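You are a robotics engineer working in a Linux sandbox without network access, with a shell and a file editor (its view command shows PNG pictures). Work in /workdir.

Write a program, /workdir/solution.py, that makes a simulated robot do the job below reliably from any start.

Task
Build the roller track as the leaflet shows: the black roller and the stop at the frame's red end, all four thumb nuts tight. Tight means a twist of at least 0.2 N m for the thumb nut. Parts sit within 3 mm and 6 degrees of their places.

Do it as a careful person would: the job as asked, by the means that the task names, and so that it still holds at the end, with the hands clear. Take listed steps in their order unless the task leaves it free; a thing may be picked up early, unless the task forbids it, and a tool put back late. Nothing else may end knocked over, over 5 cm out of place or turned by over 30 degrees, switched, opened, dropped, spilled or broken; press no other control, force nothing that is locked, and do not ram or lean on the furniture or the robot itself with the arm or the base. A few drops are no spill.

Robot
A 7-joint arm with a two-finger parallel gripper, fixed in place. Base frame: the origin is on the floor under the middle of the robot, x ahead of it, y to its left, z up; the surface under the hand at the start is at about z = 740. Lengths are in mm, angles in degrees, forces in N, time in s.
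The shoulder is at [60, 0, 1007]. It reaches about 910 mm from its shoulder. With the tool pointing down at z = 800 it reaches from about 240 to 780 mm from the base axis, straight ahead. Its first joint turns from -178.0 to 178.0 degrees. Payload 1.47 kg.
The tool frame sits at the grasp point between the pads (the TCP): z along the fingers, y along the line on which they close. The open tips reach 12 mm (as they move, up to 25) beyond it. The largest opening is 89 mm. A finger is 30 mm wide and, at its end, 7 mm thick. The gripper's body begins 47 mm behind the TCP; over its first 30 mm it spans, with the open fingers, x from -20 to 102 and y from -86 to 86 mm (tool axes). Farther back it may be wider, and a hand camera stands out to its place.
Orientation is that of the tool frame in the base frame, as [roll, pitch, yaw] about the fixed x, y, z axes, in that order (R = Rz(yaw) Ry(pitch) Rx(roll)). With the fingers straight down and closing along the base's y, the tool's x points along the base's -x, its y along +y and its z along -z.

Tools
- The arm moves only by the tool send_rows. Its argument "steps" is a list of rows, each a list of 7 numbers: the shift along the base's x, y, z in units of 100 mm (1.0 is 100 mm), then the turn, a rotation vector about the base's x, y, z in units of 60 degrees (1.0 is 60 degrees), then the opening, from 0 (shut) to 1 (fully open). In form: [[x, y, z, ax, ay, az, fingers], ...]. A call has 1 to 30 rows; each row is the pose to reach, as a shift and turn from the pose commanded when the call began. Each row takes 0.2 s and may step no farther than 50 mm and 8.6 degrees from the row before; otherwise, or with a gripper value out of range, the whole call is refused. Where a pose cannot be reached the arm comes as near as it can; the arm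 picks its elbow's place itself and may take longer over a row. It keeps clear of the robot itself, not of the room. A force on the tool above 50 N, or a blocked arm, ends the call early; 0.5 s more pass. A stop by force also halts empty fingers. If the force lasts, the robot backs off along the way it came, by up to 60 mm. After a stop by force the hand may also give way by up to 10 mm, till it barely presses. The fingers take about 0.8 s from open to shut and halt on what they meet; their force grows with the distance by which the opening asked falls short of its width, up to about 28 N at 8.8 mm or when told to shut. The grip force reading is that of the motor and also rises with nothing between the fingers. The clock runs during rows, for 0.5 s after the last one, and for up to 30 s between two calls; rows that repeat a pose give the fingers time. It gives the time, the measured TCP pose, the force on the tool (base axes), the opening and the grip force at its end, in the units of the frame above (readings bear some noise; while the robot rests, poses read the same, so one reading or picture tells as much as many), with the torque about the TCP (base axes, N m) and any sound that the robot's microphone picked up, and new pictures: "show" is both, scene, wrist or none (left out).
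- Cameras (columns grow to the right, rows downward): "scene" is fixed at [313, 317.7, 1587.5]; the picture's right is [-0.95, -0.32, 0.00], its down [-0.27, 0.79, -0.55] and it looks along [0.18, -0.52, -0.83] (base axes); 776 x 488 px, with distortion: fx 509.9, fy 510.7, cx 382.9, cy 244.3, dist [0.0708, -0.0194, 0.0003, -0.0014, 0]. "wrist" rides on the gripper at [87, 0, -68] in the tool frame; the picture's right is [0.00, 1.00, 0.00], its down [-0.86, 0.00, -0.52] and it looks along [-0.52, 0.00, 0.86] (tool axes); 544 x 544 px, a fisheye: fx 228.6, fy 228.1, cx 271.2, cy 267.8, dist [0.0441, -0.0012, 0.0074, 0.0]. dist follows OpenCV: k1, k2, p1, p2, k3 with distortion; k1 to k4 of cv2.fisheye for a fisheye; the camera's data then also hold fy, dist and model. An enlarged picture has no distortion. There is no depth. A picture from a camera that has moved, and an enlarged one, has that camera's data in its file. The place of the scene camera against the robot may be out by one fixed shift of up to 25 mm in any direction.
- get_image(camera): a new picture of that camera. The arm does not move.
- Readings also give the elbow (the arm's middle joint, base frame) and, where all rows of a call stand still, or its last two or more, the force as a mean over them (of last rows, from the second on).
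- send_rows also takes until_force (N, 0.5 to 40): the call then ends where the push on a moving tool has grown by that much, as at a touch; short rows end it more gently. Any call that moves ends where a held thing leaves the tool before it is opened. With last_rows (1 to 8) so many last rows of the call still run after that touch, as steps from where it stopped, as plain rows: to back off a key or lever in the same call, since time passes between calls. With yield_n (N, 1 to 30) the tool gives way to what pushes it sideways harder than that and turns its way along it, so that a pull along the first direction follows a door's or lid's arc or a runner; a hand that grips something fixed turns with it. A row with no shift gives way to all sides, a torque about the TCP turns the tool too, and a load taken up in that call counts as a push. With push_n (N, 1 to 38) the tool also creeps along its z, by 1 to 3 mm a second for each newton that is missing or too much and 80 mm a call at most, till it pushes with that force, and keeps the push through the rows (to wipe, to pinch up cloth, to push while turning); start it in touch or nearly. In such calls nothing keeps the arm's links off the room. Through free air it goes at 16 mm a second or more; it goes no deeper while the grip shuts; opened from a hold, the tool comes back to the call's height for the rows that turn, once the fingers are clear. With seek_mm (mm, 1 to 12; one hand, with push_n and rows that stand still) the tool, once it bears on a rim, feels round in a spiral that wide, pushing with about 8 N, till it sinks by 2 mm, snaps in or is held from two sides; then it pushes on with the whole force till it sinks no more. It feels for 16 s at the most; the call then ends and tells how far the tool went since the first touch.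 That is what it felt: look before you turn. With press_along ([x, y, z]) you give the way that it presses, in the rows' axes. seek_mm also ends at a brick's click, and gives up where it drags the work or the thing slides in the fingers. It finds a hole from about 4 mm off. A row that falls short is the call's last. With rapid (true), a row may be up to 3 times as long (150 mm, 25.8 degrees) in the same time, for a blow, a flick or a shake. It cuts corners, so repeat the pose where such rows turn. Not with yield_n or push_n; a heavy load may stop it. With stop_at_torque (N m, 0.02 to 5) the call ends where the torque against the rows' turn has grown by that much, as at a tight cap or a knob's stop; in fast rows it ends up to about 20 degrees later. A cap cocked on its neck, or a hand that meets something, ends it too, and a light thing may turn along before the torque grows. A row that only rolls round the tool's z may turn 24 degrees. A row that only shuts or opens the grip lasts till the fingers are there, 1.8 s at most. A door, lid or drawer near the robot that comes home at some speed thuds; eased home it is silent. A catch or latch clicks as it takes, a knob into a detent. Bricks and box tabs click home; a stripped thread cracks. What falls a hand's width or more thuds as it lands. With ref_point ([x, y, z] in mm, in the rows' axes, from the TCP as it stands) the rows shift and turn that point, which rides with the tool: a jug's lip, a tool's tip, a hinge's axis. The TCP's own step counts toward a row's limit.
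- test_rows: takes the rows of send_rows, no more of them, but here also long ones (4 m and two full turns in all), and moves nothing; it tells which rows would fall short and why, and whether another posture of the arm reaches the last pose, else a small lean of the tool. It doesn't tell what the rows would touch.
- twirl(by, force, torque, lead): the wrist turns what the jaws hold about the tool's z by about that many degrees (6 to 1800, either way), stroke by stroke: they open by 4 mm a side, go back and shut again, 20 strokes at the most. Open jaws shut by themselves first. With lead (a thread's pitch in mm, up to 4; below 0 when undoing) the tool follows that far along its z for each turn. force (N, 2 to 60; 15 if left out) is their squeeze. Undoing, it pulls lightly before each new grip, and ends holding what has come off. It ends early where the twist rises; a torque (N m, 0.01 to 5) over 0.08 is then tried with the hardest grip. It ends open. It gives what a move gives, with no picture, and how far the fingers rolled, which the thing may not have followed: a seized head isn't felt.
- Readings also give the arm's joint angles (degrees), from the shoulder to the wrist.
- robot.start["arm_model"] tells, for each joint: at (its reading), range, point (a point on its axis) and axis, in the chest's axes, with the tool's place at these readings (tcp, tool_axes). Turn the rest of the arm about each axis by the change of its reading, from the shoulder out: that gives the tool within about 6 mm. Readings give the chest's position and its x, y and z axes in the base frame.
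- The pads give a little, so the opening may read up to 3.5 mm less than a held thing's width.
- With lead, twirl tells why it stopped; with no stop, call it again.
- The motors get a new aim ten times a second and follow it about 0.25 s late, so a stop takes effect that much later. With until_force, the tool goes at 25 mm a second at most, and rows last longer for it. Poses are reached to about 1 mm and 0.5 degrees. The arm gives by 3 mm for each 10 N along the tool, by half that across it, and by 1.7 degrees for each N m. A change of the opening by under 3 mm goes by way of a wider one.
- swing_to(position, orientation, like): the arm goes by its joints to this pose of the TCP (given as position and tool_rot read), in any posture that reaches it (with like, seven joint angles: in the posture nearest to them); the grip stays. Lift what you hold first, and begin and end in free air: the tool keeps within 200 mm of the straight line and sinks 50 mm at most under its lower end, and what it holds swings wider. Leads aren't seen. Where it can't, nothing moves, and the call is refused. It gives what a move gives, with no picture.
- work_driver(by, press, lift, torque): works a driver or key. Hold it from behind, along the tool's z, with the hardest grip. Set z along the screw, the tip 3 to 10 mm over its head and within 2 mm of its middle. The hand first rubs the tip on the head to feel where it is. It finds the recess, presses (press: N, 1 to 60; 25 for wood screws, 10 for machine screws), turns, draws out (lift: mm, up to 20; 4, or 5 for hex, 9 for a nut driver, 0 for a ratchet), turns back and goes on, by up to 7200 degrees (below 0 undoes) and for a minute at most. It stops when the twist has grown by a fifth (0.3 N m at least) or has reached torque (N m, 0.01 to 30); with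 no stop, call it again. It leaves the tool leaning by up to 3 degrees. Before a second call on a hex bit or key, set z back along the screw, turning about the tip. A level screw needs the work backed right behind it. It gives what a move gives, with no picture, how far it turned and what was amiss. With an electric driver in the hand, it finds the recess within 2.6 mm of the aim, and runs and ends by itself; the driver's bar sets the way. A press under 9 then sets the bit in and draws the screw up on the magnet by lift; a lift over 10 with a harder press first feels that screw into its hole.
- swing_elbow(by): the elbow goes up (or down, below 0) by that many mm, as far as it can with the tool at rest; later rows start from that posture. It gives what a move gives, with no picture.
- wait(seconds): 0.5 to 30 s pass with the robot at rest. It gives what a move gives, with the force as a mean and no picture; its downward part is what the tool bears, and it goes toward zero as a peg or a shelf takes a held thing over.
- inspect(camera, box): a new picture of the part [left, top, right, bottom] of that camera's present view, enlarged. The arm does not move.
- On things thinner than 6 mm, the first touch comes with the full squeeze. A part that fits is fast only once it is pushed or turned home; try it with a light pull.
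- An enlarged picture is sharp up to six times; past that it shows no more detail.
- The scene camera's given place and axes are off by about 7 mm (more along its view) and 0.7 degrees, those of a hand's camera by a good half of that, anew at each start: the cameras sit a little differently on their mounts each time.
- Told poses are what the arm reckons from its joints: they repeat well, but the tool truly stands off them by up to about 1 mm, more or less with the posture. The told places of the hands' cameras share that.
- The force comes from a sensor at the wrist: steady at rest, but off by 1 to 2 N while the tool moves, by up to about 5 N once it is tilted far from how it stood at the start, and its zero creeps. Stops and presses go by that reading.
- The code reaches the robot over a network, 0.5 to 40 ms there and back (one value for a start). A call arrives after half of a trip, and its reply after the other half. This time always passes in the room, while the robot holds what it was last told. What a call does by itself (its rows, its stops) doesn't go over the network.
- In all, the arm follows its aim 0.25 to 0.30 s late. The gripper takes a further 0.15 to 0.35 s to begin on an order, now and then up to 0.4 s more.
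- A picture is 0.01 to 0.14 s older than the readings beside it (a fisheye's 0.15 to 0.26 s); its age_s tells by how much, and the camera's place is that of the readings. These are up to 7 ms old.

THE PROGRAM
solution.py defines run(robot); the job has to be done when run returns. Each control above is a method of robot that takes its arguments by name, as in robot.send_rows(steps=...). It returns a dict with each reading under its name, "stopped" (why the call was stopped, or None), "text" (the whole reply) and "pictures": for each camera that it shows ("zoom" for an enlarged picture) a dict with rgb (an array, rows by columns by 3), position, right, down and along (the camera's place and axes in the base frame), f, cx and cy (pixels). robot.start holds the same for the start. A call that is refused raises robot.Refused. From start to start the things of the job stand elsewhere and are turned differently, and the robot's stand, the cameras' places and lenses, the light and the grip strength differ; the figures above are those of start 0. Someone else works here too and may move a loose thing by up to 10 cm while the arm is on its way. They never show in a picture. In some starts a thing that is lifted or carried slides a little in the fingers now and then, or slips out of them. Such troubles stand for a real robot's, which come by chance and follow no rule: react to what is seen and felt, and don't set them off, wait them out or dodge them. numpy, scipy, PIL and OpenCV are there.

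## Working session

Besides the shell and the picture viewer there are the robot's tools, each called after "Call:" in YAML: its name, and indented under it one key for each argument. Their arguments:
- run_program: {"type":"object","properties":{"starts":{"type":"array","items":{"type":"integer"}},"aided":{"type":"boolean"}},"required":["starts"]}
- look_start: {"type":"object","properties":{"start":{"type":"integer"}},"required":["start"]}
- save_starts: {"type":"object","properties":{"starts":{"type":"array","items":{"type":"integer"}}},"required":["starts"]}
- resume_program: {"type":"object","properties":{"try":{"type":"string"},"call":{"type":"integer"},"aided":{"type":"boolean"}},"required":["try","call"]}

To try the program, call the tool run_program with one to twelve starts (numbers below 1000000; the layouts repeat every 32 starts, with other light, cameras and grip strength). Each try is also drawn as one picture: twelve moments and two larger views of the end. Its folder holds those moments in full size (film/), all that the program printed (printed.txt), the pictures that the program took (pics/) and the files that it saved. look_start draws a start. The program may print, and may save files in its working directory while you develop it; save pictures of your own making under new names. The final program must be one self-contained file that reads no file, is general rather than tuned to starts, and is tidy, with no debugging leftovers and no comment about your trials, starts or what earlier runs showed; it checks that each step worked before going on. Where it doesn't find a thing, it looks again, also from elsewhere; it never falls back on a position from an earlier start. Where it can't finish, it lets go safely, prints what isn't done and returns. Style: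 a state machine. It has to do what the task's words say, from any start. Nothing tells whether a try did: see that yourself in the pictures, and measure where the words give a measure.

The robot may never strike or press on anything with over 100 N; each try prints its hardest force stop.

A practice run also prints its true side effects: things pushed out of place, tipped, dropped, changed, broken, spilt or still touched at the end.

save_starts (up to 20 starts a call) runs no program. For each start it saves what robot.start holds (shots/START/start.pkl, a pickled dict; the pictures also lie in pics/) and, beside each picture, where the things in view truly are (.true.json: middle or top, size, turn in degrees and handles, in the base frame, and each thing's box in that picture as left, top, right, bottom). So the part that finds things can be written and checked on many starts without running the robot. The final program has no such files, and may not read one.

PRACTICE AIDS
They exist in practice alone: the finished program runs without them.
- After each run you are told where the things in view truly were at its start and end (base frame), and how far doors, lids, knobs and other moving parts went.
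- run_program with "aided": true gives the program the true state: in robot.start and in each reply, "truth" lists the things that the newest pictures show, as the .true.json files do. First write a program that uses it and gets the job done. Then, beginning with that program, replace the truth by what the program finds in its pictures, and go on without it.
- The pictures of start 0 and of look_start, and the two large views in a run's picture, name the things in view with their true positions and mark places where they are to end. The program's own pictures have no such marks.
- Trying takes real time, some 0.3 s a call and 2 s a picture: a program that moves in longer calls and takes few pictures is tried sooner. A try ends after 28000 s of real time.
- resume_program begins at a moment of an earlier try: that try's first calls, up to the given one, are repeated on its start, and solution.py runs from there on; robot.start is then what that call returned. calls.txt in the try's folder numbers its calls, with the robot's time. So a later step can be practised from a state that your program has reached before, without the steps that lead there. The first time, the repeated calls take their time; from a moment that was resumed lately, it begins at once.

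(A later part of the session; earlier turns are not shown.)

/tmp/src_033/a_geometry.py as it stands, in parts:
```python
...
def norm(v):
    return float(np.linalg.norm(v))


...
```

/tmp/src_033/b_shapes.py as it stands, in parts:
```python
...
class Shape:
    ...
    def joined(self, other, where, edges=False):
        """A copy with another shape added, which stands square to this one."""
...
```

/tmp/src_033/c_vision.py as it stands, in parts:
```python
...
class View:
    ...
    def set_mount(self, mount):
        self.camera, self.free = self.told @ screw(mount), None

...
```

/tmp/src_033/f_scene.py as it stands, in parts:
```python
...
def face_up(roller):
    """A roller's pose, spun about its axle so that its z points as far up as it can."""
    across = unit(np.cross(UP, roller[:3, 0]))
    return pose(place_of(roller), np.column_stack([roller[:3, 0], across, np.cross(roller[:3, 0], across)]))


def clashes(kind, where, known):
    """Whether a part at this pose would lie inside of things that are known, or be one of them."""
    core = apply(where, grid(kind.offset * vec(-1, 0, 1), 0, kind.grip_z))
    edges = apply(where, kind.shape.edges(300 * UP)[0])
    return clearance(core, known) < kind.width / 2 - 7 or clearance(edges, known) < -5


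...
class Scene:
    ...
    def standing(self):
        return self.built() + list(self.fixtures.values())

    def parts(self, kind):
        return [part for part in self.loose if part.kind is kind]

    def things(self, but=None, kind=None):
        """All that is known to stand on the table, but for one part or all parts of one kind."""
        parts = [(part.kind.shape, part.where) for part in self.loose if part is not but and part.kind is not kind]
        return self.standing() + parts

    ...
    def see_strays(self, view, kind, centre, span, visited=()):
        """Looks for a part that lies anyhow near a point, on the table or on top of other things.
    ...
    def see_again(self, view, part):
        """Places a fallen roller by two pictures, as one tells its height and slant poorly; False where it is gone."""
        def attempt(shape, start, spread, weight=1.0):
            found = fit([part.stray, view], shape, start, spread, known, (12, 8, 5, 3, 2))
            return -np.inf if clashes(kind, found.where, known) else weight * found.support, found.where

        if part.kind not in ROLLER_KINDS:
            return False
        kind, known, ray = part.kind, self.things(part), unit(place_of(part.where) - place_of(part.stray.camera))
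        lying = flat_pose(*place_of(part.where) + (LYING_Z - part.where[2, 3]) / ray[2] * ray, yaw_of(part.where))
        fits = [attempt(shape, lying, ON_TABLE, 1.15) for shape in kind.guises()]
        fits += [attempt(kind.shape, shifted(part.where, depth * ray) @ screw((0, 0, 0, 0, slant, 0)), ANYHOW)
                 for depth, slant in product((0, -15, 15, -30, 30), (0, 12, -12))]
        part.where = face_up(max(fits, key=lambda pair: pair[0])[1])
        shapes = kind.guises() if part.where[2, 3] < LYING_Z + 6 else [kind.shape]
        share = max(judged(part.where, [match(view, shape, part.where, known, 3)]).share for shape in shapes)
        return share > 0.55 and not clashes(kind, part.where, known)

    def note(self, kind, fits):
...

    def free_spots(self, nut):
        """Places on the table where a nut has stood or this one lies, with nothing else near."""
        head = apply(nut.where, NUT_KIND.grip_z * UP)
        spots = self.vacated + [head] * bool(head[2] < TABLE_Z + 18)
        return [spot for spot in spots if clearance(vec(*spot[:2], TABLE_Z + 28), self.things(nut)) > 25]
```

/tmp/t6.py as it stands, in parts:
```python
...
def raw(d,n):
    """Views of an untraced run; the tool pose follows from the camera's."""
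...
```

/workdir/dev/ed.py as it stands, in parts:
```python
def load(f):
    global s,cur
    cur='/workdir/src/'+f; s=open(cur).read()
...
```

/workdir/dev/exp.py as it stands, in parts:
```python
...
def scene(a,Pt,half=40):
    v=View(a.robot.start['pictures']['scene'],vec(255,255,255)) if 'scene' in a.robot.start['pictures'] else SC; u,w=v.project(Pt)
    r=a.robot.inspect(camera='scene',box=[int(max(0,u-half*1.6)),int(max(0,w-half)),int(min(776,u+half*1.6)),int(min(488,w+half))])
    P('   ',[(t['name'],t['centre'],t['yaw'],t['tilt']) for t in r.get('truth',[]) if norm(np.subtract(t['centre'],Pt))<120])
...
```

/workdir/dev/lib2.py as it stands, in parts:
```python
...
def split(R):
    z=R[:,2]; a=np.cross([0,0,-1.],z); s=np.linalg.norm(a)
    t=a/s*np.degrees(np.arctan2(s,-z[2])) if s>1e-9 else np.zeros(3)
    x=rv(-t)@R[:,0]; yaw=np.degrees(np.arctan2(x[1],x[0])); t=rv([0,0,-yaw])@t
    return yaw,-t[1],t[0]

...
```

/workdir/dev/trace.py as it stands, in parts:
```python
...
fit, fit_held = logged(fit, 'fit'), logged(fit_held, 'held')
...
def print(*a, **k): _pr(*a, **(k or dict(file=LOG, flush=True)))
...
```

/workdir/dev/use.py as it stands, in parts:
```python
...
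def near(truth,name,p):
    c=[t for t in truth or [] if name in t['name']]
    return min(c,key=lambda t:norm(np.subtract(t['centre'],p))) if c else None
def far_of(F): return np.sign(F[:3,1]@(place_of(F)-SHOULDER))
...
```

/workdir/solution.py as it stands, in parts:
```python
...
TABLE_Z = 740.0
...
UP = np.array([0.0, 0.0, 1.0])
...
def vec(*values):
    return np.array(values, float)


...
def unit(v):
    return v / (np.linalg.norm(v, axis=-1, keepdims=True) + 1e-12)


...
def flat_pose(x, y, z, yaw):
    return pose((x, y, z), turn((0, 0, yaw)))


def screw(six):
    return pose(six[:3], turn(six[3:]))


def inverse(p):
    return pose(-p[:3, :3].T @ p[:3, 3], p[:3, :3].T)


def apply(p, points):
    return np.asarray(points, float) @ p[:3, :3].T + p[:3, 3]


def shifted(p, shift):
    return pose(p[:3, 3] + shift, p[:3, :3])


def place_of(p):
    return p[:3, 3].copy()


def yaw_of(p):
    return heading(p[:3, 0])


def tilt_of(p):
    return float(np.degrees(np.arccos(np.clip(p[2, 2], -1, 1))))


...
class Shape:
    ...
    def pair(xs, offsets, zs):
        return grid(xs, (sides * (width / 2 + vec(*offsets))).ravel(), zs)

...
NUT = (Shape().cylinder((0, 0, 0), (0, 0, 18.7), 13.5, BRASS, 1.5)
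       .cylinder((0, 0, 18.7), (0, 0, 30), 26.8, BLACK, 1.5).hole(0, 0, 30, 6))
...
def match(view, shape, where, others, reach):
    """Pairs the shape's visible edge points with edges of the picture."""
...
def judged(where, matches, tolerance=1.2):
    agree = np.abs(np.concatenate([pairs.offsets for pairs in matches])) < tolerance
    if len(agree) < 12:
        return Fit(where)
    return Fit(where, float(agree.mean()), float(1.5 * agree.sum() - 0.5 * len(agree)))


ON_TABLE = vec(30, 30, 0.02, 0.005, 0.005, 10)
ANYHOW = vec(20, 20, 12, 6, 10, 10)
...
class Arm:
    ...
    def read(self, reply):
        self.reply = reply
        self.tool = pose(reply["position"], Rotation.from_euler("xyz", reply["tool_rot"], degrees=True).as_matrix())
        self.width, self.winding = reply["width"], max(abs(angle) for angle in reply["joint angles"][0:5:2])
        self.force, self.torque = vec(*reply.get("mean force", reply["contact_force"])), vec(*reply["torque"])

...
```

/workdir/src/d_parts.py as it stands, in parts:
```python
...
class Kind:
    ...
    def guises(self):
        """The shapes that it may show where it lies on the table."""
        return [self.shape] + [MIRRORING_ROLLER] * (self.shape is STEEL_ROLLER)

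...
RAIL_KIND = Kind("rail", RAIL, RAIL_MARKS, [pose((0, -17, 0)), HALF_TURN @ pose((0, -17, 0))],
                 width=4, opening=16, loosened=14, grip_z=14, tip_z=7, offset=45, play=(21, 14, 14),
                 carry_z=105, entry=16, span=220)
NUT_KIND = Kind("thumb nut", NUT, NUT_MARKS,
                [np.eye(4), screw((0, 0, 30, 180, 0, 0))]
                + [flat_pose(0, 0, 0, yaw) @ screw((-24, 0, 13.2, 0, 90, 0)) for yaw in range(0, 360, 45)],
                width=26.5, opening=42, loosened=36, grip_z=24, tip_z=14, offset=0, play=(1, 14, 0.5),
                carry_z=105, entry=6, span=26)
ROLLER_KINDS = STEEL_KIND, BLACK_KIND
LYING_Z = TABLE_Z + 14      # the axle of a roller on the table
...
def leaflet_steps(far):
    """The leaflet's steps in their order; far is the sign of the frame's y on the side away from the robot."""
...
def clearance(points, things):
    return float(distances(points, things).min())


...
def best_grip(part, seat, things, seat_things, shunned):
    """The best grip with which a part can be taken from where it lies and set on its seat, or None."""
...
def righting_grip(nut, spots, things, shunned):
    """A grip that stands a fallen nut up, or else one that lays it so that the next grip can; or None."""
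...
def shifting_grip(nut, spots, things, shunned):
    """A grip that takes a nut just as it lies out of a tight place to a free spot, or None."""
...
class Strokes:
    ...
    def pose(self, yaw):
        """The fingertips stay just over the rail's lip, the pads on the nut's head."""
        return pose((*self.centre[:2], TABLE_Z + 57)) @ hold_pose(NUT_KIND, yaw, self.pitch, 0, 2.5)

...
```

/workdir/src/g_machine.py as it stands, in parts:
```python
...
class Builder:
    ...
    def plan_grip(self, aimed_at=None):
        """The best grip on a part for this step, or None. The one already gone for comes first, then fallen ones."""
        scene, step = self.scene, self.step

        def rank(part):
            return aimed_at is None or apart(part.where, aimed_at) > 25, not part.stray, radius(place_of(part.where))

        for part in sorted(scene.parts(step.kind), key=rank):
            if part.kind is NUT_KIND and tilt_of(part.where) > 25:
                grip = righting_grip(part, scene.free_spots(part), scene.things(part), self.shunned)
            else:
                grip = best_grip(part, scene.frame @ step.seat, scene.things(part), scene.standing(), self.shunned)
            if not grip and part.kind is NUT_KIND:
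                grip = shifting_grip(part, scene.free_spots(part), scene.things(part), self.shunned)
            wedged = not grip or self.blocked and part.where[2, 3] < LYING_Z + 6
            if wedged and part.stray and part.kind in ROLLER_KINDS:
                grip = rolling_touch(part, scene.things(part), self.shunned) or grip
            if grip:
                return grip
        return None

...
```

```bash
cd /workdir; sed -n 1,150p src/f_scene.py; grep -n "def fit\b" -A32 src/c_vision.py; cat dev/x4.py; cat dev/build.sh
```

```text
# --------------------------------------------------------------------------------------
# What stands where, as far as the pictures have shown it.
# --------------------------------------------------------------------------------------
EITHER_WAY = np.eye(4), HALF_TURN
ALL_YAWS = np.arange(0, 180, 3)
CLOSE = 300.0


def apart(where, point):
    return norm((place_of(where) - point)[:2])


def sight(view, shape, guesses, others=()):
    """The best fit near guesses of a shape that stands on the table, or None."""
    fits = [fit(view, shape, guess, ON_TABLE, others, (20, 12, 6, 3, 2)) for guess in guesses]
    return max((found for found in fits if found.share > 0.55), key=lambda found: found.support, default=None)


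def candidates(view, marks, centre, span, count=3, variants=(np.eye(4),), known=(), lift=0.0):
    """Rough poses of things that show the marks, on the table in front of the robot."""
    yaws = [0] if marks[1] is NUT_MARKS[1] else ALL_YAWS
    found = [guess for guess, _ in search(view, marks, centre, span, yaws, known, lift)
             if 190 < radius(place_of(guess)) < 1000 and abs(azimuth(place_of(guess))) < 120]
    return [guess @ variant for guess in found[:count] for variant in variants]


def distinct(kind, fits, share):
    """Of fits that the picture bears out to a share, the best one for each part."""
    kept = []
    for found in sorted(fits, key=lambda found: -found.support * found.share ** 2):
        if found.share > share and not any(kind.coincide(other.where, found.where) for other in kept):
            kept.append(found)
    return kept


def face_up(roller):
    """A roller's pose, spun about its axle so that its z points as far up as it can."""
    across = unit(np.cross(UP, roller[:3, 0]))
    return pose(place_of(roller), np.column_stack([roller[:3, 0], across, np.cross(roller[:3, 0], across)]))


def clashes(kind, where, known):
    """Whether a part at this pose would lie inside of things that are known, or be one of them."""
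    core = apply(where, grid(kind.offset * vec(-1, 0, 1), 0, kind.grip_z))
    edges = apply(where, kind.shape.edges(300 * UP)[0])
    return clearance(core, known) < kind.width / 2 - 7 or clearance(edges, known) < -5


def fit_stray(view, kind, guess, attitude, known, raised):
    """Fits a part that lies flat on the table, or at any slant on something else."""
    def attempt(shape, start, reaches=(16, 10, 6, 3, 2)):
        found = fit(view, shape, start, spread, known, reaches, attitude)
        if kind is RAIL_KIND and found.share > 0.4:
            found = fit_lengthwise(view, RAIL, found.where, spread, known)
        return Fit(found.where) if clashes(kind, found.where, known) else found

    spread = ANYHOW if raised else ON_TABLE * (1, 1, 1, 1, 1, 3)
    if not raised:
        best = max((attempt(shape, guess) for shape in kind.guises()), key=lambda found: found.support)
        return replace(best, support=1.15 * best.support)
    best = attempt(kind.shape, guess)
    if kind is not RAIL_KIND:
        ray = unit(place_of(guess) - place_of(view.camera))
        for depth, slant in product((0, -10, 10), (12, -12, 24, -24) if kind in ROLLER_KINDS else (0,)):
            start = shifted(guess, depth * ray) @ attitude @ screw((0, 0, 0, 0, slant, 0)) @ inverse(attitude)
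            best = max(best, attempt(kind.shape, start, (14, 10, 6, 4, 3, 2)), key=lambda found: found.support)
    return best


def redness(views, frame):
    """How much red the pictures show at the end of the frame to which its x points."""
    points = apply(frame, grid(np.arange(166, 186, 3), (-100, -90, -80, 80, 90, 100), FRAME_TOP))
    return sum(view.sample(view.score(RED), view.project(points)) @ view.shows(view.project(points)) for view in views)


class Scene:
    def __init__(self):
        self.frame, self.track = None, FRAME
        self.fixtures, self.loose = {}, []
        self.vacated = []       # where nuts have stood
        self.racked, self.emptied = [None] * len(RACK_PLACES), set()

    def built(self):
        return [] if self.frame is None else [(self.track, self.frame)]

    def standing(self):
        return self.built() + list(self.fixtures.values())

    def parts(self, kind):
        return [part for part in self.loose if part.kind is kind]

    def things(self, but=None, kind=None):
        """All that is known to stand on the table, but for one part or all parts of one kind."""
        parts = [(part.kind.shape, part.where) for part in self.loose if part is not but and part.kind is not kind]
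        return self.standing() + parts

    def see_frame(self, view, others=(), needed=True):
        """The frame's pose in this picture, which shares the errors of the arm's present posture."""
        found = fit(view, self.track, self.frame, (20, 20, 0.15, 0.03, 0.03, 6), others)
        if not needed and (found.share < 0.55 or found.support < 80):
            return self.frame
        distance, angle = gap(found.where, self.frame)
        if found.share < (0.4 if distance < 5 and angle < 1.5 else 0.55):
            guesses = candidates(view, FRAME_MARKS, place_of(self.frame), 130, variants=EITHER_WAY)
            guesses = [guess for guess in guesses if gap(guess, self.frame)[1] < 90]
            found = sight(view, self.track, guesses, others)
            if not found:
                raise Setback("the frame is not to be seen")
        self.frame = levelled(found.where)
        return found.where

    def see_leaflet(self, view):
        centre = place_of(self.frame)
        outward = azimuth(centre)
        found = search(view, LEAFLET_MARKS, centre + 200 * toward(outward), 250, outward - 90 + np.arange(-60, 61, 3))
        if found:
            self.fixtures["leaflet"] = LEAFLET, found[0][0] @ LEAFLET_LEAN

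    def see_rack(self, view, centre, span):
        """Finds the rack; its slots look alike, so each pose is weighed against those a slot farther on."""
        known = [self.fixtures["rack"][1]] if "rack" in self.fixtures else []
        found = sight(view, FULL_RACK, known) or sight(view, FULL_RACK, candidates(view, RACK_MARKS, centre, span))
        if not found:
            return False
        best = found
        for shift in (53, -53, 106, -106):
            other = fit(view, FULL_RACK, found.where @ pose((0, shift, 0)), ON_TABLE, (), (4, 2))
            best = other if other.support > best.support + 6 * len(known) else best
        rack = min((best.where @ way for way in EITHER_WAY), key=lambda where: sum(gap(where, k)[1] for k in known))
        self.fixtures["rack"] = RACK, levelled(rack)
        return True

    def see_racked(self, view):
        """Notes for each slot in plain view whether a steel roller, the black one or none lies in it."""
        rack, eye = self.fixtures["rack"][1], place_of(view.camera)
        for k, place in enumerate(RACK_PLACES):
            where = rack @ place
            facing = unit(np.cross(where[:3, 0], np.cross(eye - place_of(where), where[:3, 0])))
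            points = apply(where, grid(np.linspace(-55, 55, 12), (-4, 0, 4), 0)) + 13 * unit(facing + UP)
            behind = cast([(STEEL_ROLLER, rack @ other) for other in RACK_PLACES if other is not place], eye, points)[1]
            pixels = view.project(points[view.shows(view.project(points)) & (behind == NOTHING)])
            if len(pixels) >= 9 and (k not in self.emptied or gap(where, view.camera)[0] < 220):
                wood, table, black = (view.sample(view.score(own), pixels).mean() for own in (WOOD, NOTHING, BLACK))
                self.racked[k] = None if wood + table > 0.6 else BLACK_KIND if black > 0.65 else STEEL_KIND

    def see_rollers(self, view, centre, span):
        """Lists the rollers in the rack. Those right under the camera have to lie straight in their slots."""
        if not self.see_rack(view, centre, span + 160):
224:def fit(views, shape, guess, spread, others=(), reaches=(12, 6, 3, 2), attitude=np.eye(4)):
225-    """The pose near a guess at which a shape's edges meet those of one or several pictures.
226-
227-    The spread tells how far it may shift and turn about the guess's axes, in which it has the given attitude."""
228-    def moved(six):
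229-        return guess @ screw(six) @ attitude
230-
231-    def residuals(six):
232-        return np.concatenate([misfit(view, moved(six), pairs) for view, pairs in zip(views, matches)])
233-
234-    views, value = np.atleast_1d(views), np.zeros(6)
235-    for reach in reaches:
236-        matches = [match(view, shape, moved(value), others, reach) for view in views]
237-        if sum(len(pairs.points) for pairs in matches) < 10:
238-            return Fit(guess @ attitude)
239-        value = solve(residuals, value, spread, max(0.8, reach / 3))
240-    return judged(moved(value), [match(view, shape, moved(value), others, 3) for view in views])
241-
242-
243-def fit_lengthwise(view, shape, guess, spread, others):
244-    """Tries a long thing all along its own x, where only its ends and holes tell the right place."""
245-    places = [guess @ pose((x, 0, 0)) for x in sorted(range(-100, 101, 4), key=abs)]
246-    tries = [judged(where, [match(view, shape, where, others, 4)], 5) for where in places]
247-    return fit(view, shape, max(tries, key=lambda found: found.support).where, spread, others, (5, 3, 2))
248-
249-
250-def fit_held(view, shape, guess, play):
251-    """Fits a part between the pads, where it can only slide along its x and z and pivot about its y."""
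252-    spread = vec(play[0] / 3, 0.3, play[1] / 3, 0.05, play[2] / 3, 0.1)
253-    best = Fit(guess)
254-    for x, z, pitch in sorted(grid(*(7 * np.arange(-(most // 7), most // 7 + 1) for most in play)), key=norm):
255-        attempt = fit(view, shape, guess @ screw((x, 0, z, 0, pitch, 0)), spread, (), (10, 5, 3, 2))
256-        if abs((inverse(view.tool) @ attempt.where)[1, 3]) < 2:

EDGE, WHICH = 111, 0
WALL[1] = 330
WATCHDOG = 230
def run(robot):
    global B
    B = Builder(Spy(robot)); B.state = ''
    real_align = B.align
    def lay():
        arm, S = B.arm, B.scene
        B.align = real_align; B.choose = lambda: None
        best = None
        rack = S.fixtures['rack'][1]
        options = []
        if int(abs(robot.start['position'][0]) * 10) % 2 == WHICH or robot.start['position'][1] > 0:
            for side, x in product((1, -1), (0, -40, 40)):
                options.append((S.frame @ pose((x, side * (EDGE + 14), 14)), side * S.frame[:3, 1], 0))
        for side, y in product((1, -1), (0, -40, 40, -80, 80)):
            options.append((rack @ flat_pose(side * (87 + 14), y, 14, 90), side * rack[:3, 0], 100))
        for where, out, pen in options:
            for turn in (np.eye(4), HALF_TURN):
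                laid = shifted(where @ turn, 27 * out)
                tool = laid @ inverse(B.held)
                push = shifted(tool, 30 * out)
                c = reach_cost(tool, UP) + reach_cost(push, UP) + 0.02 * abs(wrist_turn(tool)) + pen
                room = min(clearance(apply(shifted(tool, 3 * UP), hand_points(34)), S.things()), clearance(apply(shifted(push, 3 * UP), hand_points(0)), S.things()), clearance(apply(shifted(laid, 6 * UP), outline(STEEL_ROLLER)), S.things()))
                P('opt', fmt(where), c, room)
                if room > 0.5 and c < np.inf and (best is None or c < best[0]): best = c, tool, out, where
        c, tool, out, where = best
        B.travel(drawn_in(shifted(tool, 50 * UP)))
        B.glide(straight(arm.aim, shifted(tool, 10 * UP)))
        arm.press(shifted(tool, -4 * UP), 4)
        arm.grip(34); B.held = None
        B.glide(straight(arm.aim, shifted(tool, 50 * UP), 15))
        arm.grip(0)
        B.glide(straight(arm.aim, shifted(tool, 50 * UP + 32 * out)))
        B.glide(straight(arm.aim, shifted(tool, 3 * UP + 32 * out)))
        arm.line(shifted(tool, 3 * UP - 6 * out), 1.5, until_force=2.5)
        B.glide(straight(arm.aim, shifted(arm.aim, 4 * out)))
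        B.glide(straight(arm.aim, shifted(arm.aim, 60 * UP), 15))
        B.last_seen = place_of(where); S.loose = [p for p in S.loose if p.kind is not STEEL_KIND]; S.see_racked = lambda v: None; S.racked = [k and BLACK_KIND for k in S.racked]
        for s in B.steps[1:6]: s.done = True
        P('LAID', fmt(where))
        B.choose = lambda: None
        return B.hunt
    B.align = lay
    try: B.run()
    except Exception: P(traceback.format_exc()); _pr(traceback.format_exc()[-400:])
    P('END', B.arm.reply['time']); _pr('done', sum(s.done for s in B.steps))
#!/bin/bash
# build.sh [extra files]: solution.py from src, with practice-only files appended
cd /workdir; cat src/*.py "$@" > solution.py; python3 -c "import ast;ast.parse(open('/workdir/solution.py').read())" && wc -l solution.py
```

```bash
cd /workdir; cat > /tmp/e12.py <<'EOF'
import re
def sub(path, old, new):
    s = open(path).read(); assert s.count(old) == 1, (path, old, s.count(old)); open(path, 'w').write(s.replace(old, new))
sub('src/f_scene.py', '''        """Places a fallen roller by two pictures, as one tells its height and slant poorly; False where it is gone."""
        def attempt(shape, start, spread, weight=1.0):
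            found = fit([part.stray, view], shape, start, spread, known, (12, 8, 5, 3, 2))
            return -np.inf if clashes(kind, found.where, known) else weight * found.support, found.where

        if part.kind not in ROLLER_KINDS:
            return False
        kind, known, ray = part.kind, self.things(part), unit(place_of(part.where) - place_of(part.stray.camera))
        lying = flat_pose(*place_of(part.where) + (LYING_Z - part.where[2, 3]) / ray[2] * ray, yaw_of(part.where))
        fits = [attempt(shape, lying, ON_TABLE, 1.15) for shape in kind.guises()]
        fits += [attempt(kind.shape, shifted(part.where, depth * ray) @ screw((0, 0, 0, 0, slant, 0)), ANYHOW)
                 for depth, slant in product((0, -15, 15, -30, 30), (0, 12, -12))]
        part.where = face_up(max(fits, key=lambda pair: pair[0])[1])
        shapes = kind.guises() if part.where[2, 3] < LYING_Z + 6 else [kind.shape]
        share = max(judged(part.where, [match(view, shape, part.where, known, 3)]).share for shape in shapes)
        return share > 0.55 and not clashes(kind, part.where, known)
''', '''        """Places a fallen roller or nut anew by a second picture; False where that doesn't show it."""
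        kind, known, base = part.kind, self.things(part), pose(place_of(part.where))
        if kind is NUT_KIND:
            spread, attitude = (6, 6, 1.5, 0.3, 0.3, 10), inverse(base) @ part.where
            part.where = fit([part.stray, view], NUT, base, spread, known, (8, 5, 3, 2), attitude).where
        elif kind in ROLLER_KINDS:
            part.where = fit_fallen_roller(part, view, known)
        else:
            return False
        shapes = kind.guises() if part.where[2, 3] < LYING_Z + 6 else [kind.shape]
        share = max(judged(part.where, [match(view, shape, part.where, known, 3)]).share for shape in shapes)
        return share > 0.55 and not clashes(kind, part.where, known)
''')
sub('src/f_scene.py', '''def redness(views, frame):''', '''def fit_fallen_roller(part, view, known):
    """Places a roller by the picture in which it was found and a new one, as one tells its height and slant poorly."""
    def attempt(shape, start, spread, weight=1.0):
        found = fit([part.stray, view], shape, start, spread, known, (12, 8, 5, 3, 2))
        return -np.inf if clashes(kind, found.where, known) else weight * found.support, found.where

    kind, ray = part.kind, unit(place_of(part.where) - place_of(part.stray.camera))
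    lying = flat_pose(*place_of(part.where) + (LYING_Z - part.where[2, 3]) / ray[2] * ray, yaw_of(part.where))
    fits = [attempt(shape, lying, ON_TABLE, 1.15) for shape in kind.guises()]
    fits += [attempt(kind.shape, shifted(part.where, depth * ray) @ screw((0, 0, 0, 0, slant, 0)), ANYHOW)
             for depth, slant in product((0, -15, 15, -30, 30), (0, 12, -12))]
    return face_up(max(fits, key=lambda pair: pair[0])[1])


def redness(views, frame):''')
sub('src/f_scene.py', '''    def free_spots(self, nut):
        """Places on the table where a nut has stood or this one lies, with nothing else near."""
        head = apply(nut.where, NUT_KIND.grip_z * UP)
        spots = self.vacated + [head] * bool(head[2] < TABLE_Z + 18)
        return [spot for spot in spots if clearance(vec(*spot[:2], TABLE_Z + 28), self.things(nut)) > 25]
''', '''    def roomy(self, spot, nut):
        return clearance(vec(*spot[:2], TABLE_Z + 28), self.things(nut)) > 25

    def free_spots(self, nut):
        """Places on the table where a nut has stood or this one lies, with nothing else near."""
        head = apply(nut.where, NUT_KIND.grip_z * UP)
        return [spot for spot in self.vacated + [head] * bool(head[2] < TABLE_Z + 18) if self.roomy(spot, nut)]
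''')
sub('src/g_machine.py', '''        for part in sorted(scene.parts(step.kind), key=rank):
            if part.kind is NUT_KIND and tilt_of(part.where) > 25:
                grip = righting_grip(part, scene.free_spots(part), scene.things(part), self.shunned)
            else:
                grip = best_grip(part, scene.frame @ step.seat, scene.things(part), scene.standing(), self.shunned)
            if not grip and part.kind is NUT_KIND:
                grip = shifting_grip(part, scene.free_spots(part), scene.things(part), self.shunned)
            wedged''', '''        for part in sorted(scene.parts(step.kind), key=rank):
            if part.kind is NUT_KIND and tilt_of(part.where) > 25:
                grip = righting_grip(part, scene.free_spots(part), scene.things(part), self.shunned)
            else:
                grip = best_grip(part, scene.frame @ step.seat, scene.things(part), scene.standing(), self.shunned)
            if part.kind is NUT_KIND and (not grip or grip.rest is not None) and scene.cramped(part):
                grip = shifting_grip(part, scene.free_spots(part), scene.things(part), self.shunned) or grip
            wedged''')
sub('src/f_scene.py', '''    def free_spots(self, nut):''', '''    def cramped(self, nut):
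        """Whether a nut lies on the table close to something else."""
        head = apply(nut.where, NUT_KIND.grip_z * UP)
        return head[2] < TABLE_Z + 27 and not self.roomy(head, nut)

    def free_spots(self, nut):''')
EOF
python3 /tmp/e12.py && dev/build.sh && awk 'length>120' solution.py; cat /tmp/t6.py | head -40; grep -n "guises" -A6 src/d_parts.py | head -30; grep -n "attitudes" src/d_parts.py; sed -n 1,60p dev/trace.py
```

```text
1889 solution.py
exec(open('/workdir/dev/use.py').read())
def raw(d,n):
    """Views of an untraced run; the tool pose follows from the camera's."""
    fs=[f for f in sorted(glob.glob(f'/workdir/runs/{d}/pics/*_wrist.png'),key=lambda f:int(os.path.basename(f).split('_')[0]))]
    p0=json.load(open(fs[0][:-3]+'json')); V=[]; tc=vec(105,145,115)
    cam=lambda p: pose(p['position'],Rotation.from_matrix(np.column_stack([p['right'],p['down'],p['along']])).as_matrix())
    rel=pose((87,0,-68),Rotation.from_matrix(np.column_stack([(0,1,0),(-.857,0,-.515),(-.515,0,.857)])).as_matrix())
    for f in fs[1:n+1]:
        p=json.load(open(f[:-3]+'json')); p['rgb']=np.array(Image.open(f).convert('RGB'))
        c=table_colour(p['rgb']); tc=tc if c is None else c
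        v=View(p,tc,np.zeros(6),cam(p)@inverse(rel),89); v.file=f; V.append(v)
    return V
if __name__=='__main__' and len(sys.argv)>1:
    V=raw('027_start1011',13)
    tile([v.picture['rgb'] for v in V[:12]],4)
    for a in (0,6):
        f=search(V[a],FRAME_MARKS,vec(600,150,740),450,ALL_YAWS); print([(six(w),s) for w,s in f[:2]])
        fr=f[0][0]; views=V[a+1:a+6]
        g=candidates(views[0],FRAME_MARKS,place_of(fr),130,1,EITHER_WAY)
        for w in g: print(six(w),[round(redness(v,w),1) for v in views])
        for w in g:
            m,fo=calibrate(views,w); print(m,six(fo.where),fo.share,fo.support,[round(redness(v,fo.where),1) for v in views])
            for v in views: v.set_mount(np.zeros(6))
23:    def guises(self):
24-        """The shapes that it may show where it lies on the table."""
25-        return [self.shape] + [MIRRORING_ROLLER] * (self.shape is STEEL_ROLLER)
26-
27-    def coincide(self, a, b):
28-        """Whether two poses are too near each other for two parts of this kind."""
29-        return self.shape.distance(apply(inverse(a) @ b, [self.grip_z * UP]))[0] < 11.5
11:    attitudes: list     # how it can lie on a flat surface, against its marks; the usual ways first


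# ======== practice-only tracing ========
import os, pickle, time, traceback
np.set_printoptions(precision=2, suppress=True, linewidth=250)
LOG = open('log.txt', 'w')
LOOKS = []
WATCHDOG = 1600
WALL = [time.time(), 1500]
def P(*a): print(*a, file=LOG, flush=True)
def fmt(w): return '(%.1f %.1f %.1f | %.2f %.2f %.2f)' % (*place_of(w), *Rotation.from_matrix(w[:3, :3]).as_euler('xyz', degrees=True))
class Spy:
    def __init__(s, robot): s.r = robot; s.start = robot.start; s.Refused = robot.Refused; s.n = 0; s.last = None
    def __getattr__(s, name):
        def call(**k):
            if s.last and s.last.get('time', 0) - s.start.get('time', 0) > WATCHDOG: raise RuntimeError('watchdog')
            if time.time() - WALL[0] > WALL[1]: raise RuntimeError('wall clock')
            out = getattr(s.r, name)(**k); s.n += 1; s.last = out; return out
        return call
_send, _look, _fit, _cal = Arm.send, Arm.look, fit, calibrate
def send(a, poses, rest=0, **o):
    ok = _send(a, poses, rest, **o); l = a.reply; g = poses[-1]
    P('  #%d t%.1f n%d' % (a.robot.n, l['time'], len(poses)), ' '.join('%s=%s' % (k[:9], v) for k, v in o.items()), place_of(a.tool).round(1), np.round(tool_angles(a.tool), 1), 'e', (place_of(a.tool) - place_of(g)).round(1), 'F', a.force.round(1), 'T', a.torque, 'w', a.width, l['grip_force'], 'q', np.round(l['joint angles']).astype(int), 'S%.0f' % stretch(a.tool), '' if ok else 'STOP ' + (l['stopped'] or 'short')[:90], l.get('sound', ''))
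    if 'seek_mm' in o: P('      seek', l.get('the tool went since the first touch'), l['stopped'])
    return ok
TOLD = []
def look(a):
    v = _look(a); tr = a.robot.last.get('truth'); S = B.scene
    LOOKS.append(dict(n=a.robot.n, tool=a.tool, width=a.width, mount=a.mount, table=a.table, truth=tr, state=B.state, step=B.step.name if B.step else '', held=B.held, frame=S.frame,
                      fixtures={k: w for k, (_, w) in S.fixtures.items()}, loose=[(p.kind.name, p.where, p.slot, bool(p.stray)) for p in S.loose], vacated=list(S.vacated), done=[s.done for s in B.steps]))
    pickle.dump(LOOKS, open('looks.pkl', 'wb')); P('  #%d LOOK %d' % (a.robot.n, len(LOOKS) - 1)); return v
DEPTH = [0]
def logged(f, tag):
    def g(view, shape, guess, *a, **k):
        DEPTH[0] += 1; t0 = time.process_time()
        try: r = f(view, shape, guess, *a, **k)
        finally: DEPTH[0] -= 1
        name = next((n for n, s in globals().items() if s is shape), 'track' if shape is B.scene.track else 'joined')
        if not DEPTH[0]: P('     ', tag, name, 'q%.2f s%.0f' % (r.share, r.support), fmt(r.where), 'moved', fmt(inverse(guess) @ r.where), '%.1fs' % (time.process_time() - t0))
        return r
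    return g
fit, fit_held = logged(fit, 'fit'), logged(fit_held, 'held')
def quiet(f, tag):
    def g(S, view, kind, *a):
        DEPTH[0] += 1; t0 = time.process_time()
        try: return f(S, view, kind, *a)
        finally:
            DEPTH[0] -= 1
            P('     ', tag, '%.1fs' % (time.process_time() - t0), *[('S' if p.stray else '') + ('slot%d' % p.slot if p.slot is not None else fmt(p.where)) for p in S.parts(kind)])
    return g
Scene.see_parts, Scene.see_strays = quiet(Scene.see_parts, 'parts'), quiet(Scene.see_strays, 'strays')
_pr = print
def print(*a, **k): _pr(*a, **(k or dict(file=LOG, flush=True)))
def calibrate(views, frame):
    m, f = _cal(views, frame); P('      cal', m, fmt(f.where), f.share); return m, f
_ps = plan_strokes
def plan_strokes(*a):
    r = _ps(*a); P('      strokes', r); return r
Arm.send, Arm.look = send, look
def traced(name):
```

```bash
cd /workdir; cat runs/033_start1030/printed.txt | cut -c1-150 | head -20; awk 'NR>=255 && NR<=310' runs/033_start1030/calls.txt | cut -c1-110; sed -n 60,90p dev/trace.py; python3 -c "
import pickle,numpy as np
np.set_printoptions(precision=6,suppress=True)
fr,m=pickle.load(open('/tmp/f1030.pkl','rb')); print(repr(fr.tolist()),repr(m.tolist()))"; cat dev/x3.py | head -40
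```

```text
Setback at thumb nut on the far rail at the plain end: the fingers didn't close on the part.
Setback at thumb nut on the near rail at the plain end: no part is in sight that the hand can take.
Setback at thumb nut on the near rail at the plain end: no such part was found within reach.
Setback at thumb nut on the near rail at the plain end: no such part was found within reach.
Setback at thumb nut on the near rail at the plain end: no such part was found within reach.
255 413.6 s send_rows
256 414.7 s send_rows
257 417.1 s send_rows
258 418.2 s send_rows
259 420.2 s send_rows
260 421.3 s send_rows
261 423.7 s send_rows
262 424.9 s send_rows
263 426.7 s send_rows
264 427.8 s send_rows
265 429.8 s send_rows
266 430.9 s send_rows
267 431.7 s send_rows
268 432.4 s send_rows
269 433.2 s send_rows
270 434.1 s send_rows
271 434.8 s send_rows
272 435.6 s send_rows
273 436.4 s send_rows
274 437.3 s send_rows
275 438.2 s send_rows
276 440.0 s send_rows
277 441.4 s send_rows
278 444.8 s send_rows
279 444.8 s get_image
280 446.2 s send_rows
281 448.4 s send_rows
282 450.3 s send_rows
283 451.4 s send_rows
284 453.0 s send_rows
285 455.8 s send_rows
286 455.8 s get_image
287 470.8 s send_rows
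288 470.8 s get_image
289 487.7 s send_rows
290 487.7 s get_image
291 503.0 s send_rows
292 503.0 s get_image
293 519.9 s send_rows
294 519.9 s get_image
295 537.6 s send_rows
296 537.7 s get_image
297 539.1 s send_rows
298 541.3 s send_rows
299 542.7 s send_rows
300 543.8 s send_rows
301 546.6 s send_rows
302 546.6 s get_image
303 548.2 s send_rows
304 550.0 s send_rows
305 551.1 s send_rows
306 552.3 s send_rows
307 553.4 s send_rows
308 553.4 s get_image
309 554.8 s send_rows
310 554.8 s get_image
def traced(name):
    f = getattr(Builder, name)
    def g(b):
        b.state = name; P('==', name, '|', b.step.name if b.step else '', '' if b.held is None else 'held ' + fmt(inverse(b.held)))
        try: return f(b)
        except Setback as e: P('!! SETBACK', e); raise
    setattr(Builder, name, g)
import inspect as _i
_src = ['find_frame', 'calibrate', 'survey', 'approach', 'take', 'align', 'insert', 'release', 'screw_on', 'tighten', 'recover', 'finish', 'put_down', 'check', 'hunt', 'feel', 'roll_out']
for _n in _src:
    if hasattr(Builder, _n): traced(_n)
def run(robot):
    global B
    B = Builder(Spy(robot)); B.state = ''
    try: B.run()
    except Exception: P(traceback.format_exc()); _pr(traceback.format_exc()[-400:])
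    P('END', B.arm.reply['time']); _pr('done', sum(s.done for s in B.steps))
_swing = Arm.swing
def swing(a, goal):
    r = _swing(a, goal); l = a.reply
    P('  #%d t%.1f SWING' % (a.robot.n, l['time']), place_of(a.tool).round(1), np.round(tool_angles(a.tool), 1), 'e', (place_of(a.tool) - place_of(goal)).round(1), 'F', a.force, 'q', np.round(l['joint angles']).astype(int), l['stopped']); return r
Arm.swing = swing
[[0.7388484987231038, 0.6738715722855623, 0.0, 590.7791460393138], [-0.6738715722855623, 0.7388484987231038, 0.0, 281.10683434974635], [0.0, 0.0, 1.0, 740.0], [0.0, 0.0, 0.0, 1.0]] [3.1383657092731507, 2.669939237841726, 2.96995208075622, -0.034891023327360125, 0.17437200337528105, 0.1669891205897744]
WALL[1] = 400
WATCHDOG = 300
def run(robot):
    B = restored(robot)
    B.find_frame = B.approach; B.choose = lambda: None
    try: B.run()
    except Exception: P(traceback.format_exc()); _pr(traceback.format_exc()[-400:])
    P('END', B.arm.reply['time']); _pr('done', sum(s.done for s in B.steps))
```

```bash
cd /workdir; cat > /tmp/t17.py <<'EOF'
exec(open('/tmp/t6.py').read().split("if __name__")[0])
r='033_start1030'
times=[float(l.split()[1]) for l in open(f'/workdir/runs/{r}/calls.txt') if 'get_image' in l]
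V=raw(r,999); fr,m=pickle.load(open('/tmp/f1030.pkl','rb'))
for v in V: v.set_mount(m)
S=Scene(); S.frame=fr
steps=leaflet_steps(far_of(S.frame))
for s in steps[:-1]: S.track=S.track.joined(s.kind.shape,shifted(s.seat,-6*UP) if s.kind is NUT_KIND else s.seat,s.kind is RAIL_KIND)
S.vacated=[vec(*p,740) for p in ((431,211),(421,134),(542,61),(476,80))]
T=dict(zip(times,V))
near=[t for t,v in T.items() if t>790 and norm(place_of(v.camera)-vec(538,155,740))<300]
print(near)
for a in (815.6,844.4):
    S.loose=[]; g=S.see_strays(T[a],NUT_KIND,vec(538,155,740),130); p=S.loose[0]; w=p.where.copy()
    print(a,apply(p.where,[15*UP]).round(1),round(tilt_of(p.where)),S.cramped(p))
    for b in near:
        p.where=w.copy(); ok=S.see_again(T[b],p)
        print('  ',b,ok,apply(p.where,[15*UP]).round(1),round(tilt_of(p.where)), round(judged(p.where,[match(T[b],NUT,p.where,S.things(p),3)]).share,2))
EOF
python3 /tmp/t17.py
```

```text
[800.9, 815.6, 830.7, 844.4, 872.8, 980.7, 1053.5, 1069.2, 1083.9, 1099.0, 1243.9, 1257.8, 1270.8, 1295.7, 1378.6]
815.6 [[536.7 154.6 756.1]] 177 True
   800.9 False [[537.5 155.5 754.4]] 178 0.75
   815.6 True [[536.9 154.9 755.5]] 177 0.96
   830.7 False [[536.9 154.9 755.6]] 177 0.0
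   844.4 False [[537.2 155.2 755.1]] 178 0.83
   872.8 False [[537.3 155.  754.7]] 178 0.74
   980.7 False [[537.4 155.4 754.4]] 178 0.79
   1053.5 False [[537.3 155.1 754.8]] 178 0.86
   1069.2 False [[537.2 155.  755.1]] 178 0.82
   1083.9 False [[537.4 155.3 754.5]] 178 0.6
   1099.0 True [[536.9 154.8 755.7]] 178 0.9
   1243.9 False [[537.2 155.  754.9]] 178 0.78
   1257.8 False [[536.9 154.8 755.7]] 177 0.0
   1270.8 True [[537.  155.  755.5]] 178 0.77
   1295.7 False [[537.3 155.1 754.9]] 178 0.75
   1378.6 False [[536.9 154.8 755.7]] 177 0.0
844.4 [[537.2 155.3 755.7]] 179 True
   800.9 False [[537.2 155.4 755.2]] 179 0.75
   815.6 True [[537.2 155.2 755.5]] 180 0.9
   830.7 False [[537.2 155.  756.3]] 179 0.0
   844.4 True [[537.2 154.9 756.6]] 179 0.86
   872.8 True [[537.3 154.4 757.2]] 179 0.77
   980.7 False [[537.3 155.4 755. ]] 179 0.77
   1053.5 True [[537.3 155.1 755.3]] 180 0.85
   1069.2 True [[537.3 155.1 756.3]] 180 0.83
   1083.9 False [[537.2 155.4 755.1]] 179 0.56
   1099.0 False [[537.1 155.2 755. ]] 179 0.91
   1243.9 False [[537.3 155.1 755. ]] 180 0.82
   1257.8 False [[537.2 155.  756.4]] 179 0.0
   1270.8 True [[537.1 155.3 755.5]] 179 0.8
   1295.7 True [[537.2 154.8 756.7]] 179 0.73
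   1378.6 False [[537.2 155.  756.4]] 179 0.0
```

```bash
cd /workdir; grep -n "^def clearance" -A8 src/*.py; grep -n "^def distances" -A8 src/*.py; grep -n "NUT_KIND =" -A3 src/*.py; grep -n "^NUT =" -A4 src/*.py; sed -i 's/print(.  .,b,ok,/print("  ",b,ok,clearance(apply(p.where,[NUT_KIND.grip_z*UP]),S.things(p)),clearance(apply(p.where,NUT.edges(300*UP)[0]),S.things(p)),p.where[2,3],/' /tmp/t17.py; python3 /tmp/t17.py | head -18
```

```text
src/d_parts.py:95:def clearance(points, things):
src/d_parts.py-96-    return float(distances(points, things).min())
src/d_parts.py-97-
src/d_parts.py-98-
src/d_parts.py-99-def headroom(tool, width):
src/d_parts.py-100-    """How far the hand's lowest point is over the table."""
src/d_parts.py-101-    return clearance(apply(tool, hand_points(width)), ())
src/d_parts.py-102-
src/d_parts.py-103-
src/d_parts.py:88:def distances(points, things):
src/d_parts.py-89-    """How far points are from the table and from things, which are given as pairs of shape and pose."""
src/d_parts.py-90-    flat = points.reshape(-1, 3)
src/d_parts.py-91-    each = [shape.distance(apply(inverse(where), flat)) for shape, where in things]
src/d_parts.py-92-    return np.min([flat[:, 2] - TABLE_Z, *each], 0).reshape(points.shape[:-1])
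src/d_parts.py-93-
src/d_parts.py-94-
src/d_parts.py-95-def clearance(points, things):
src/d_parts.py-96-    return float(distances(points, things).min())
src/d_parts.py:43:NUT_KIND = Kind("thumb nut", NUT, NUT_MARKS,
src/d_parts.py-44-                [np.eye(4), screw((0, 0, 30, 180, 0, 0))]
src/d_parts.py-45-                + [flat_pose(0, 0, 0, yaw) @ screw((-24, 0, 13.2, 0, 90, 0)) for yaw in range(0, 360, 45)],
src/d_parts.py-46-                width=26.5, opening=42, loosened=36, grip_z=24, tip_z=14, offset=0, play=(1, 14, 0.5),
src/b_shapes.py:202:NUT = (Shape().cylinder((0, 0, 0), (0, 0, 18.7), 13.5, BRASS, 1.5)
src/b_shapes.py-203-       .cylinder((0, 0, 18.7), (0, 0, 30), 26.8, BLACK, 1.5).hole(0, 0, 30, 6))
src/b_shapes.py-204-
src/b_shapes.py-205-
src/b_shapes.py-206-# Marks for a coarse search: a colour, points on a thing that show it and points round it that don't.
[800.9, 815.6, 830.7, 844.4, 872.8, 980.7, 1053.5, 1069.2, 1083.9, 1099.0, 1243.9, 1257.8, 1270.8, 1295.7, 1378.6]
815.6 [[536.7 154.6 756.1]] 177 True
   800.9 False 5.367981695329036 -1.162655994968759 769.3488011549997 [[537.5 155.5 754.4]] 178 0.75
   815.6 True 6.519749833653918 -0.07416242430895181 770.4956178909035 [[536.9 154.9 755.5]] 177 0.96
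   830.7 False 6.584041832196476 -0.005864252173751083 770.5602340026844 [[536.9 154.9 755.6]] 177 0.0
   844.4 False 6.088224952691462 -0.39186671634035974 770.072551263741 [[537.2 155.2 755.1]] 178 0.83
   872.8 False 5.748593714943468 -0.7836050905019647 769.7292917273629 [[537.3 155.  754.7]] 178 0.74
   980.7 False 5.373412077098351 -1.142022899989911 769.3553348611231 [[537.4 155.4 754.4]] 178 0.79
   1053.5 False 5.819012300933878 -0.7045415052915587 769.800342013592 [[537.3 155.1 754.8]] 178 0.86
   1069.2 False 6.156309140601479 -0.38433477215448875 770.1363938844165 [[537.2 155.  755.1]] 178 0.82
   1083.9 False 5.508885697571259 -1.0552097618883636 769.4871754448782 [[537.4 155.3 754.5]] 178 0.6
   1099.0 True 6.664324020415393 0.16476180103677507 770.6473126686479 [[536.9 154.8 755.7]] 178 0.9
   1243.9 False 5.873129530624851 -0.6344277465029791 769.8556039856413 [[537.2 155.  754.9]] 178 0.78
   1257.8 False 6.691580081191887 0.09894845303620059 770.6675443575176 [[536.9 154.8 755.7]] 177 0.0
   1270.8 True 6.535115172912697 0.04190428186268491 770.5185788396353 [[537.  155.  755.5]] 178 0.77
   1295.7 False 5.867655361754032 -0.6544561564797959 769.8491018162889 [[537.3 155.1 754.9]] 178 0.75
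   1378.6 False 6.691580081191887 0.09894845303620059 770.6675443575176 [[536.9 154.8 755.7]] 177 0.0
844.4 [[537.2 155.3 755.7]] 179 True
```

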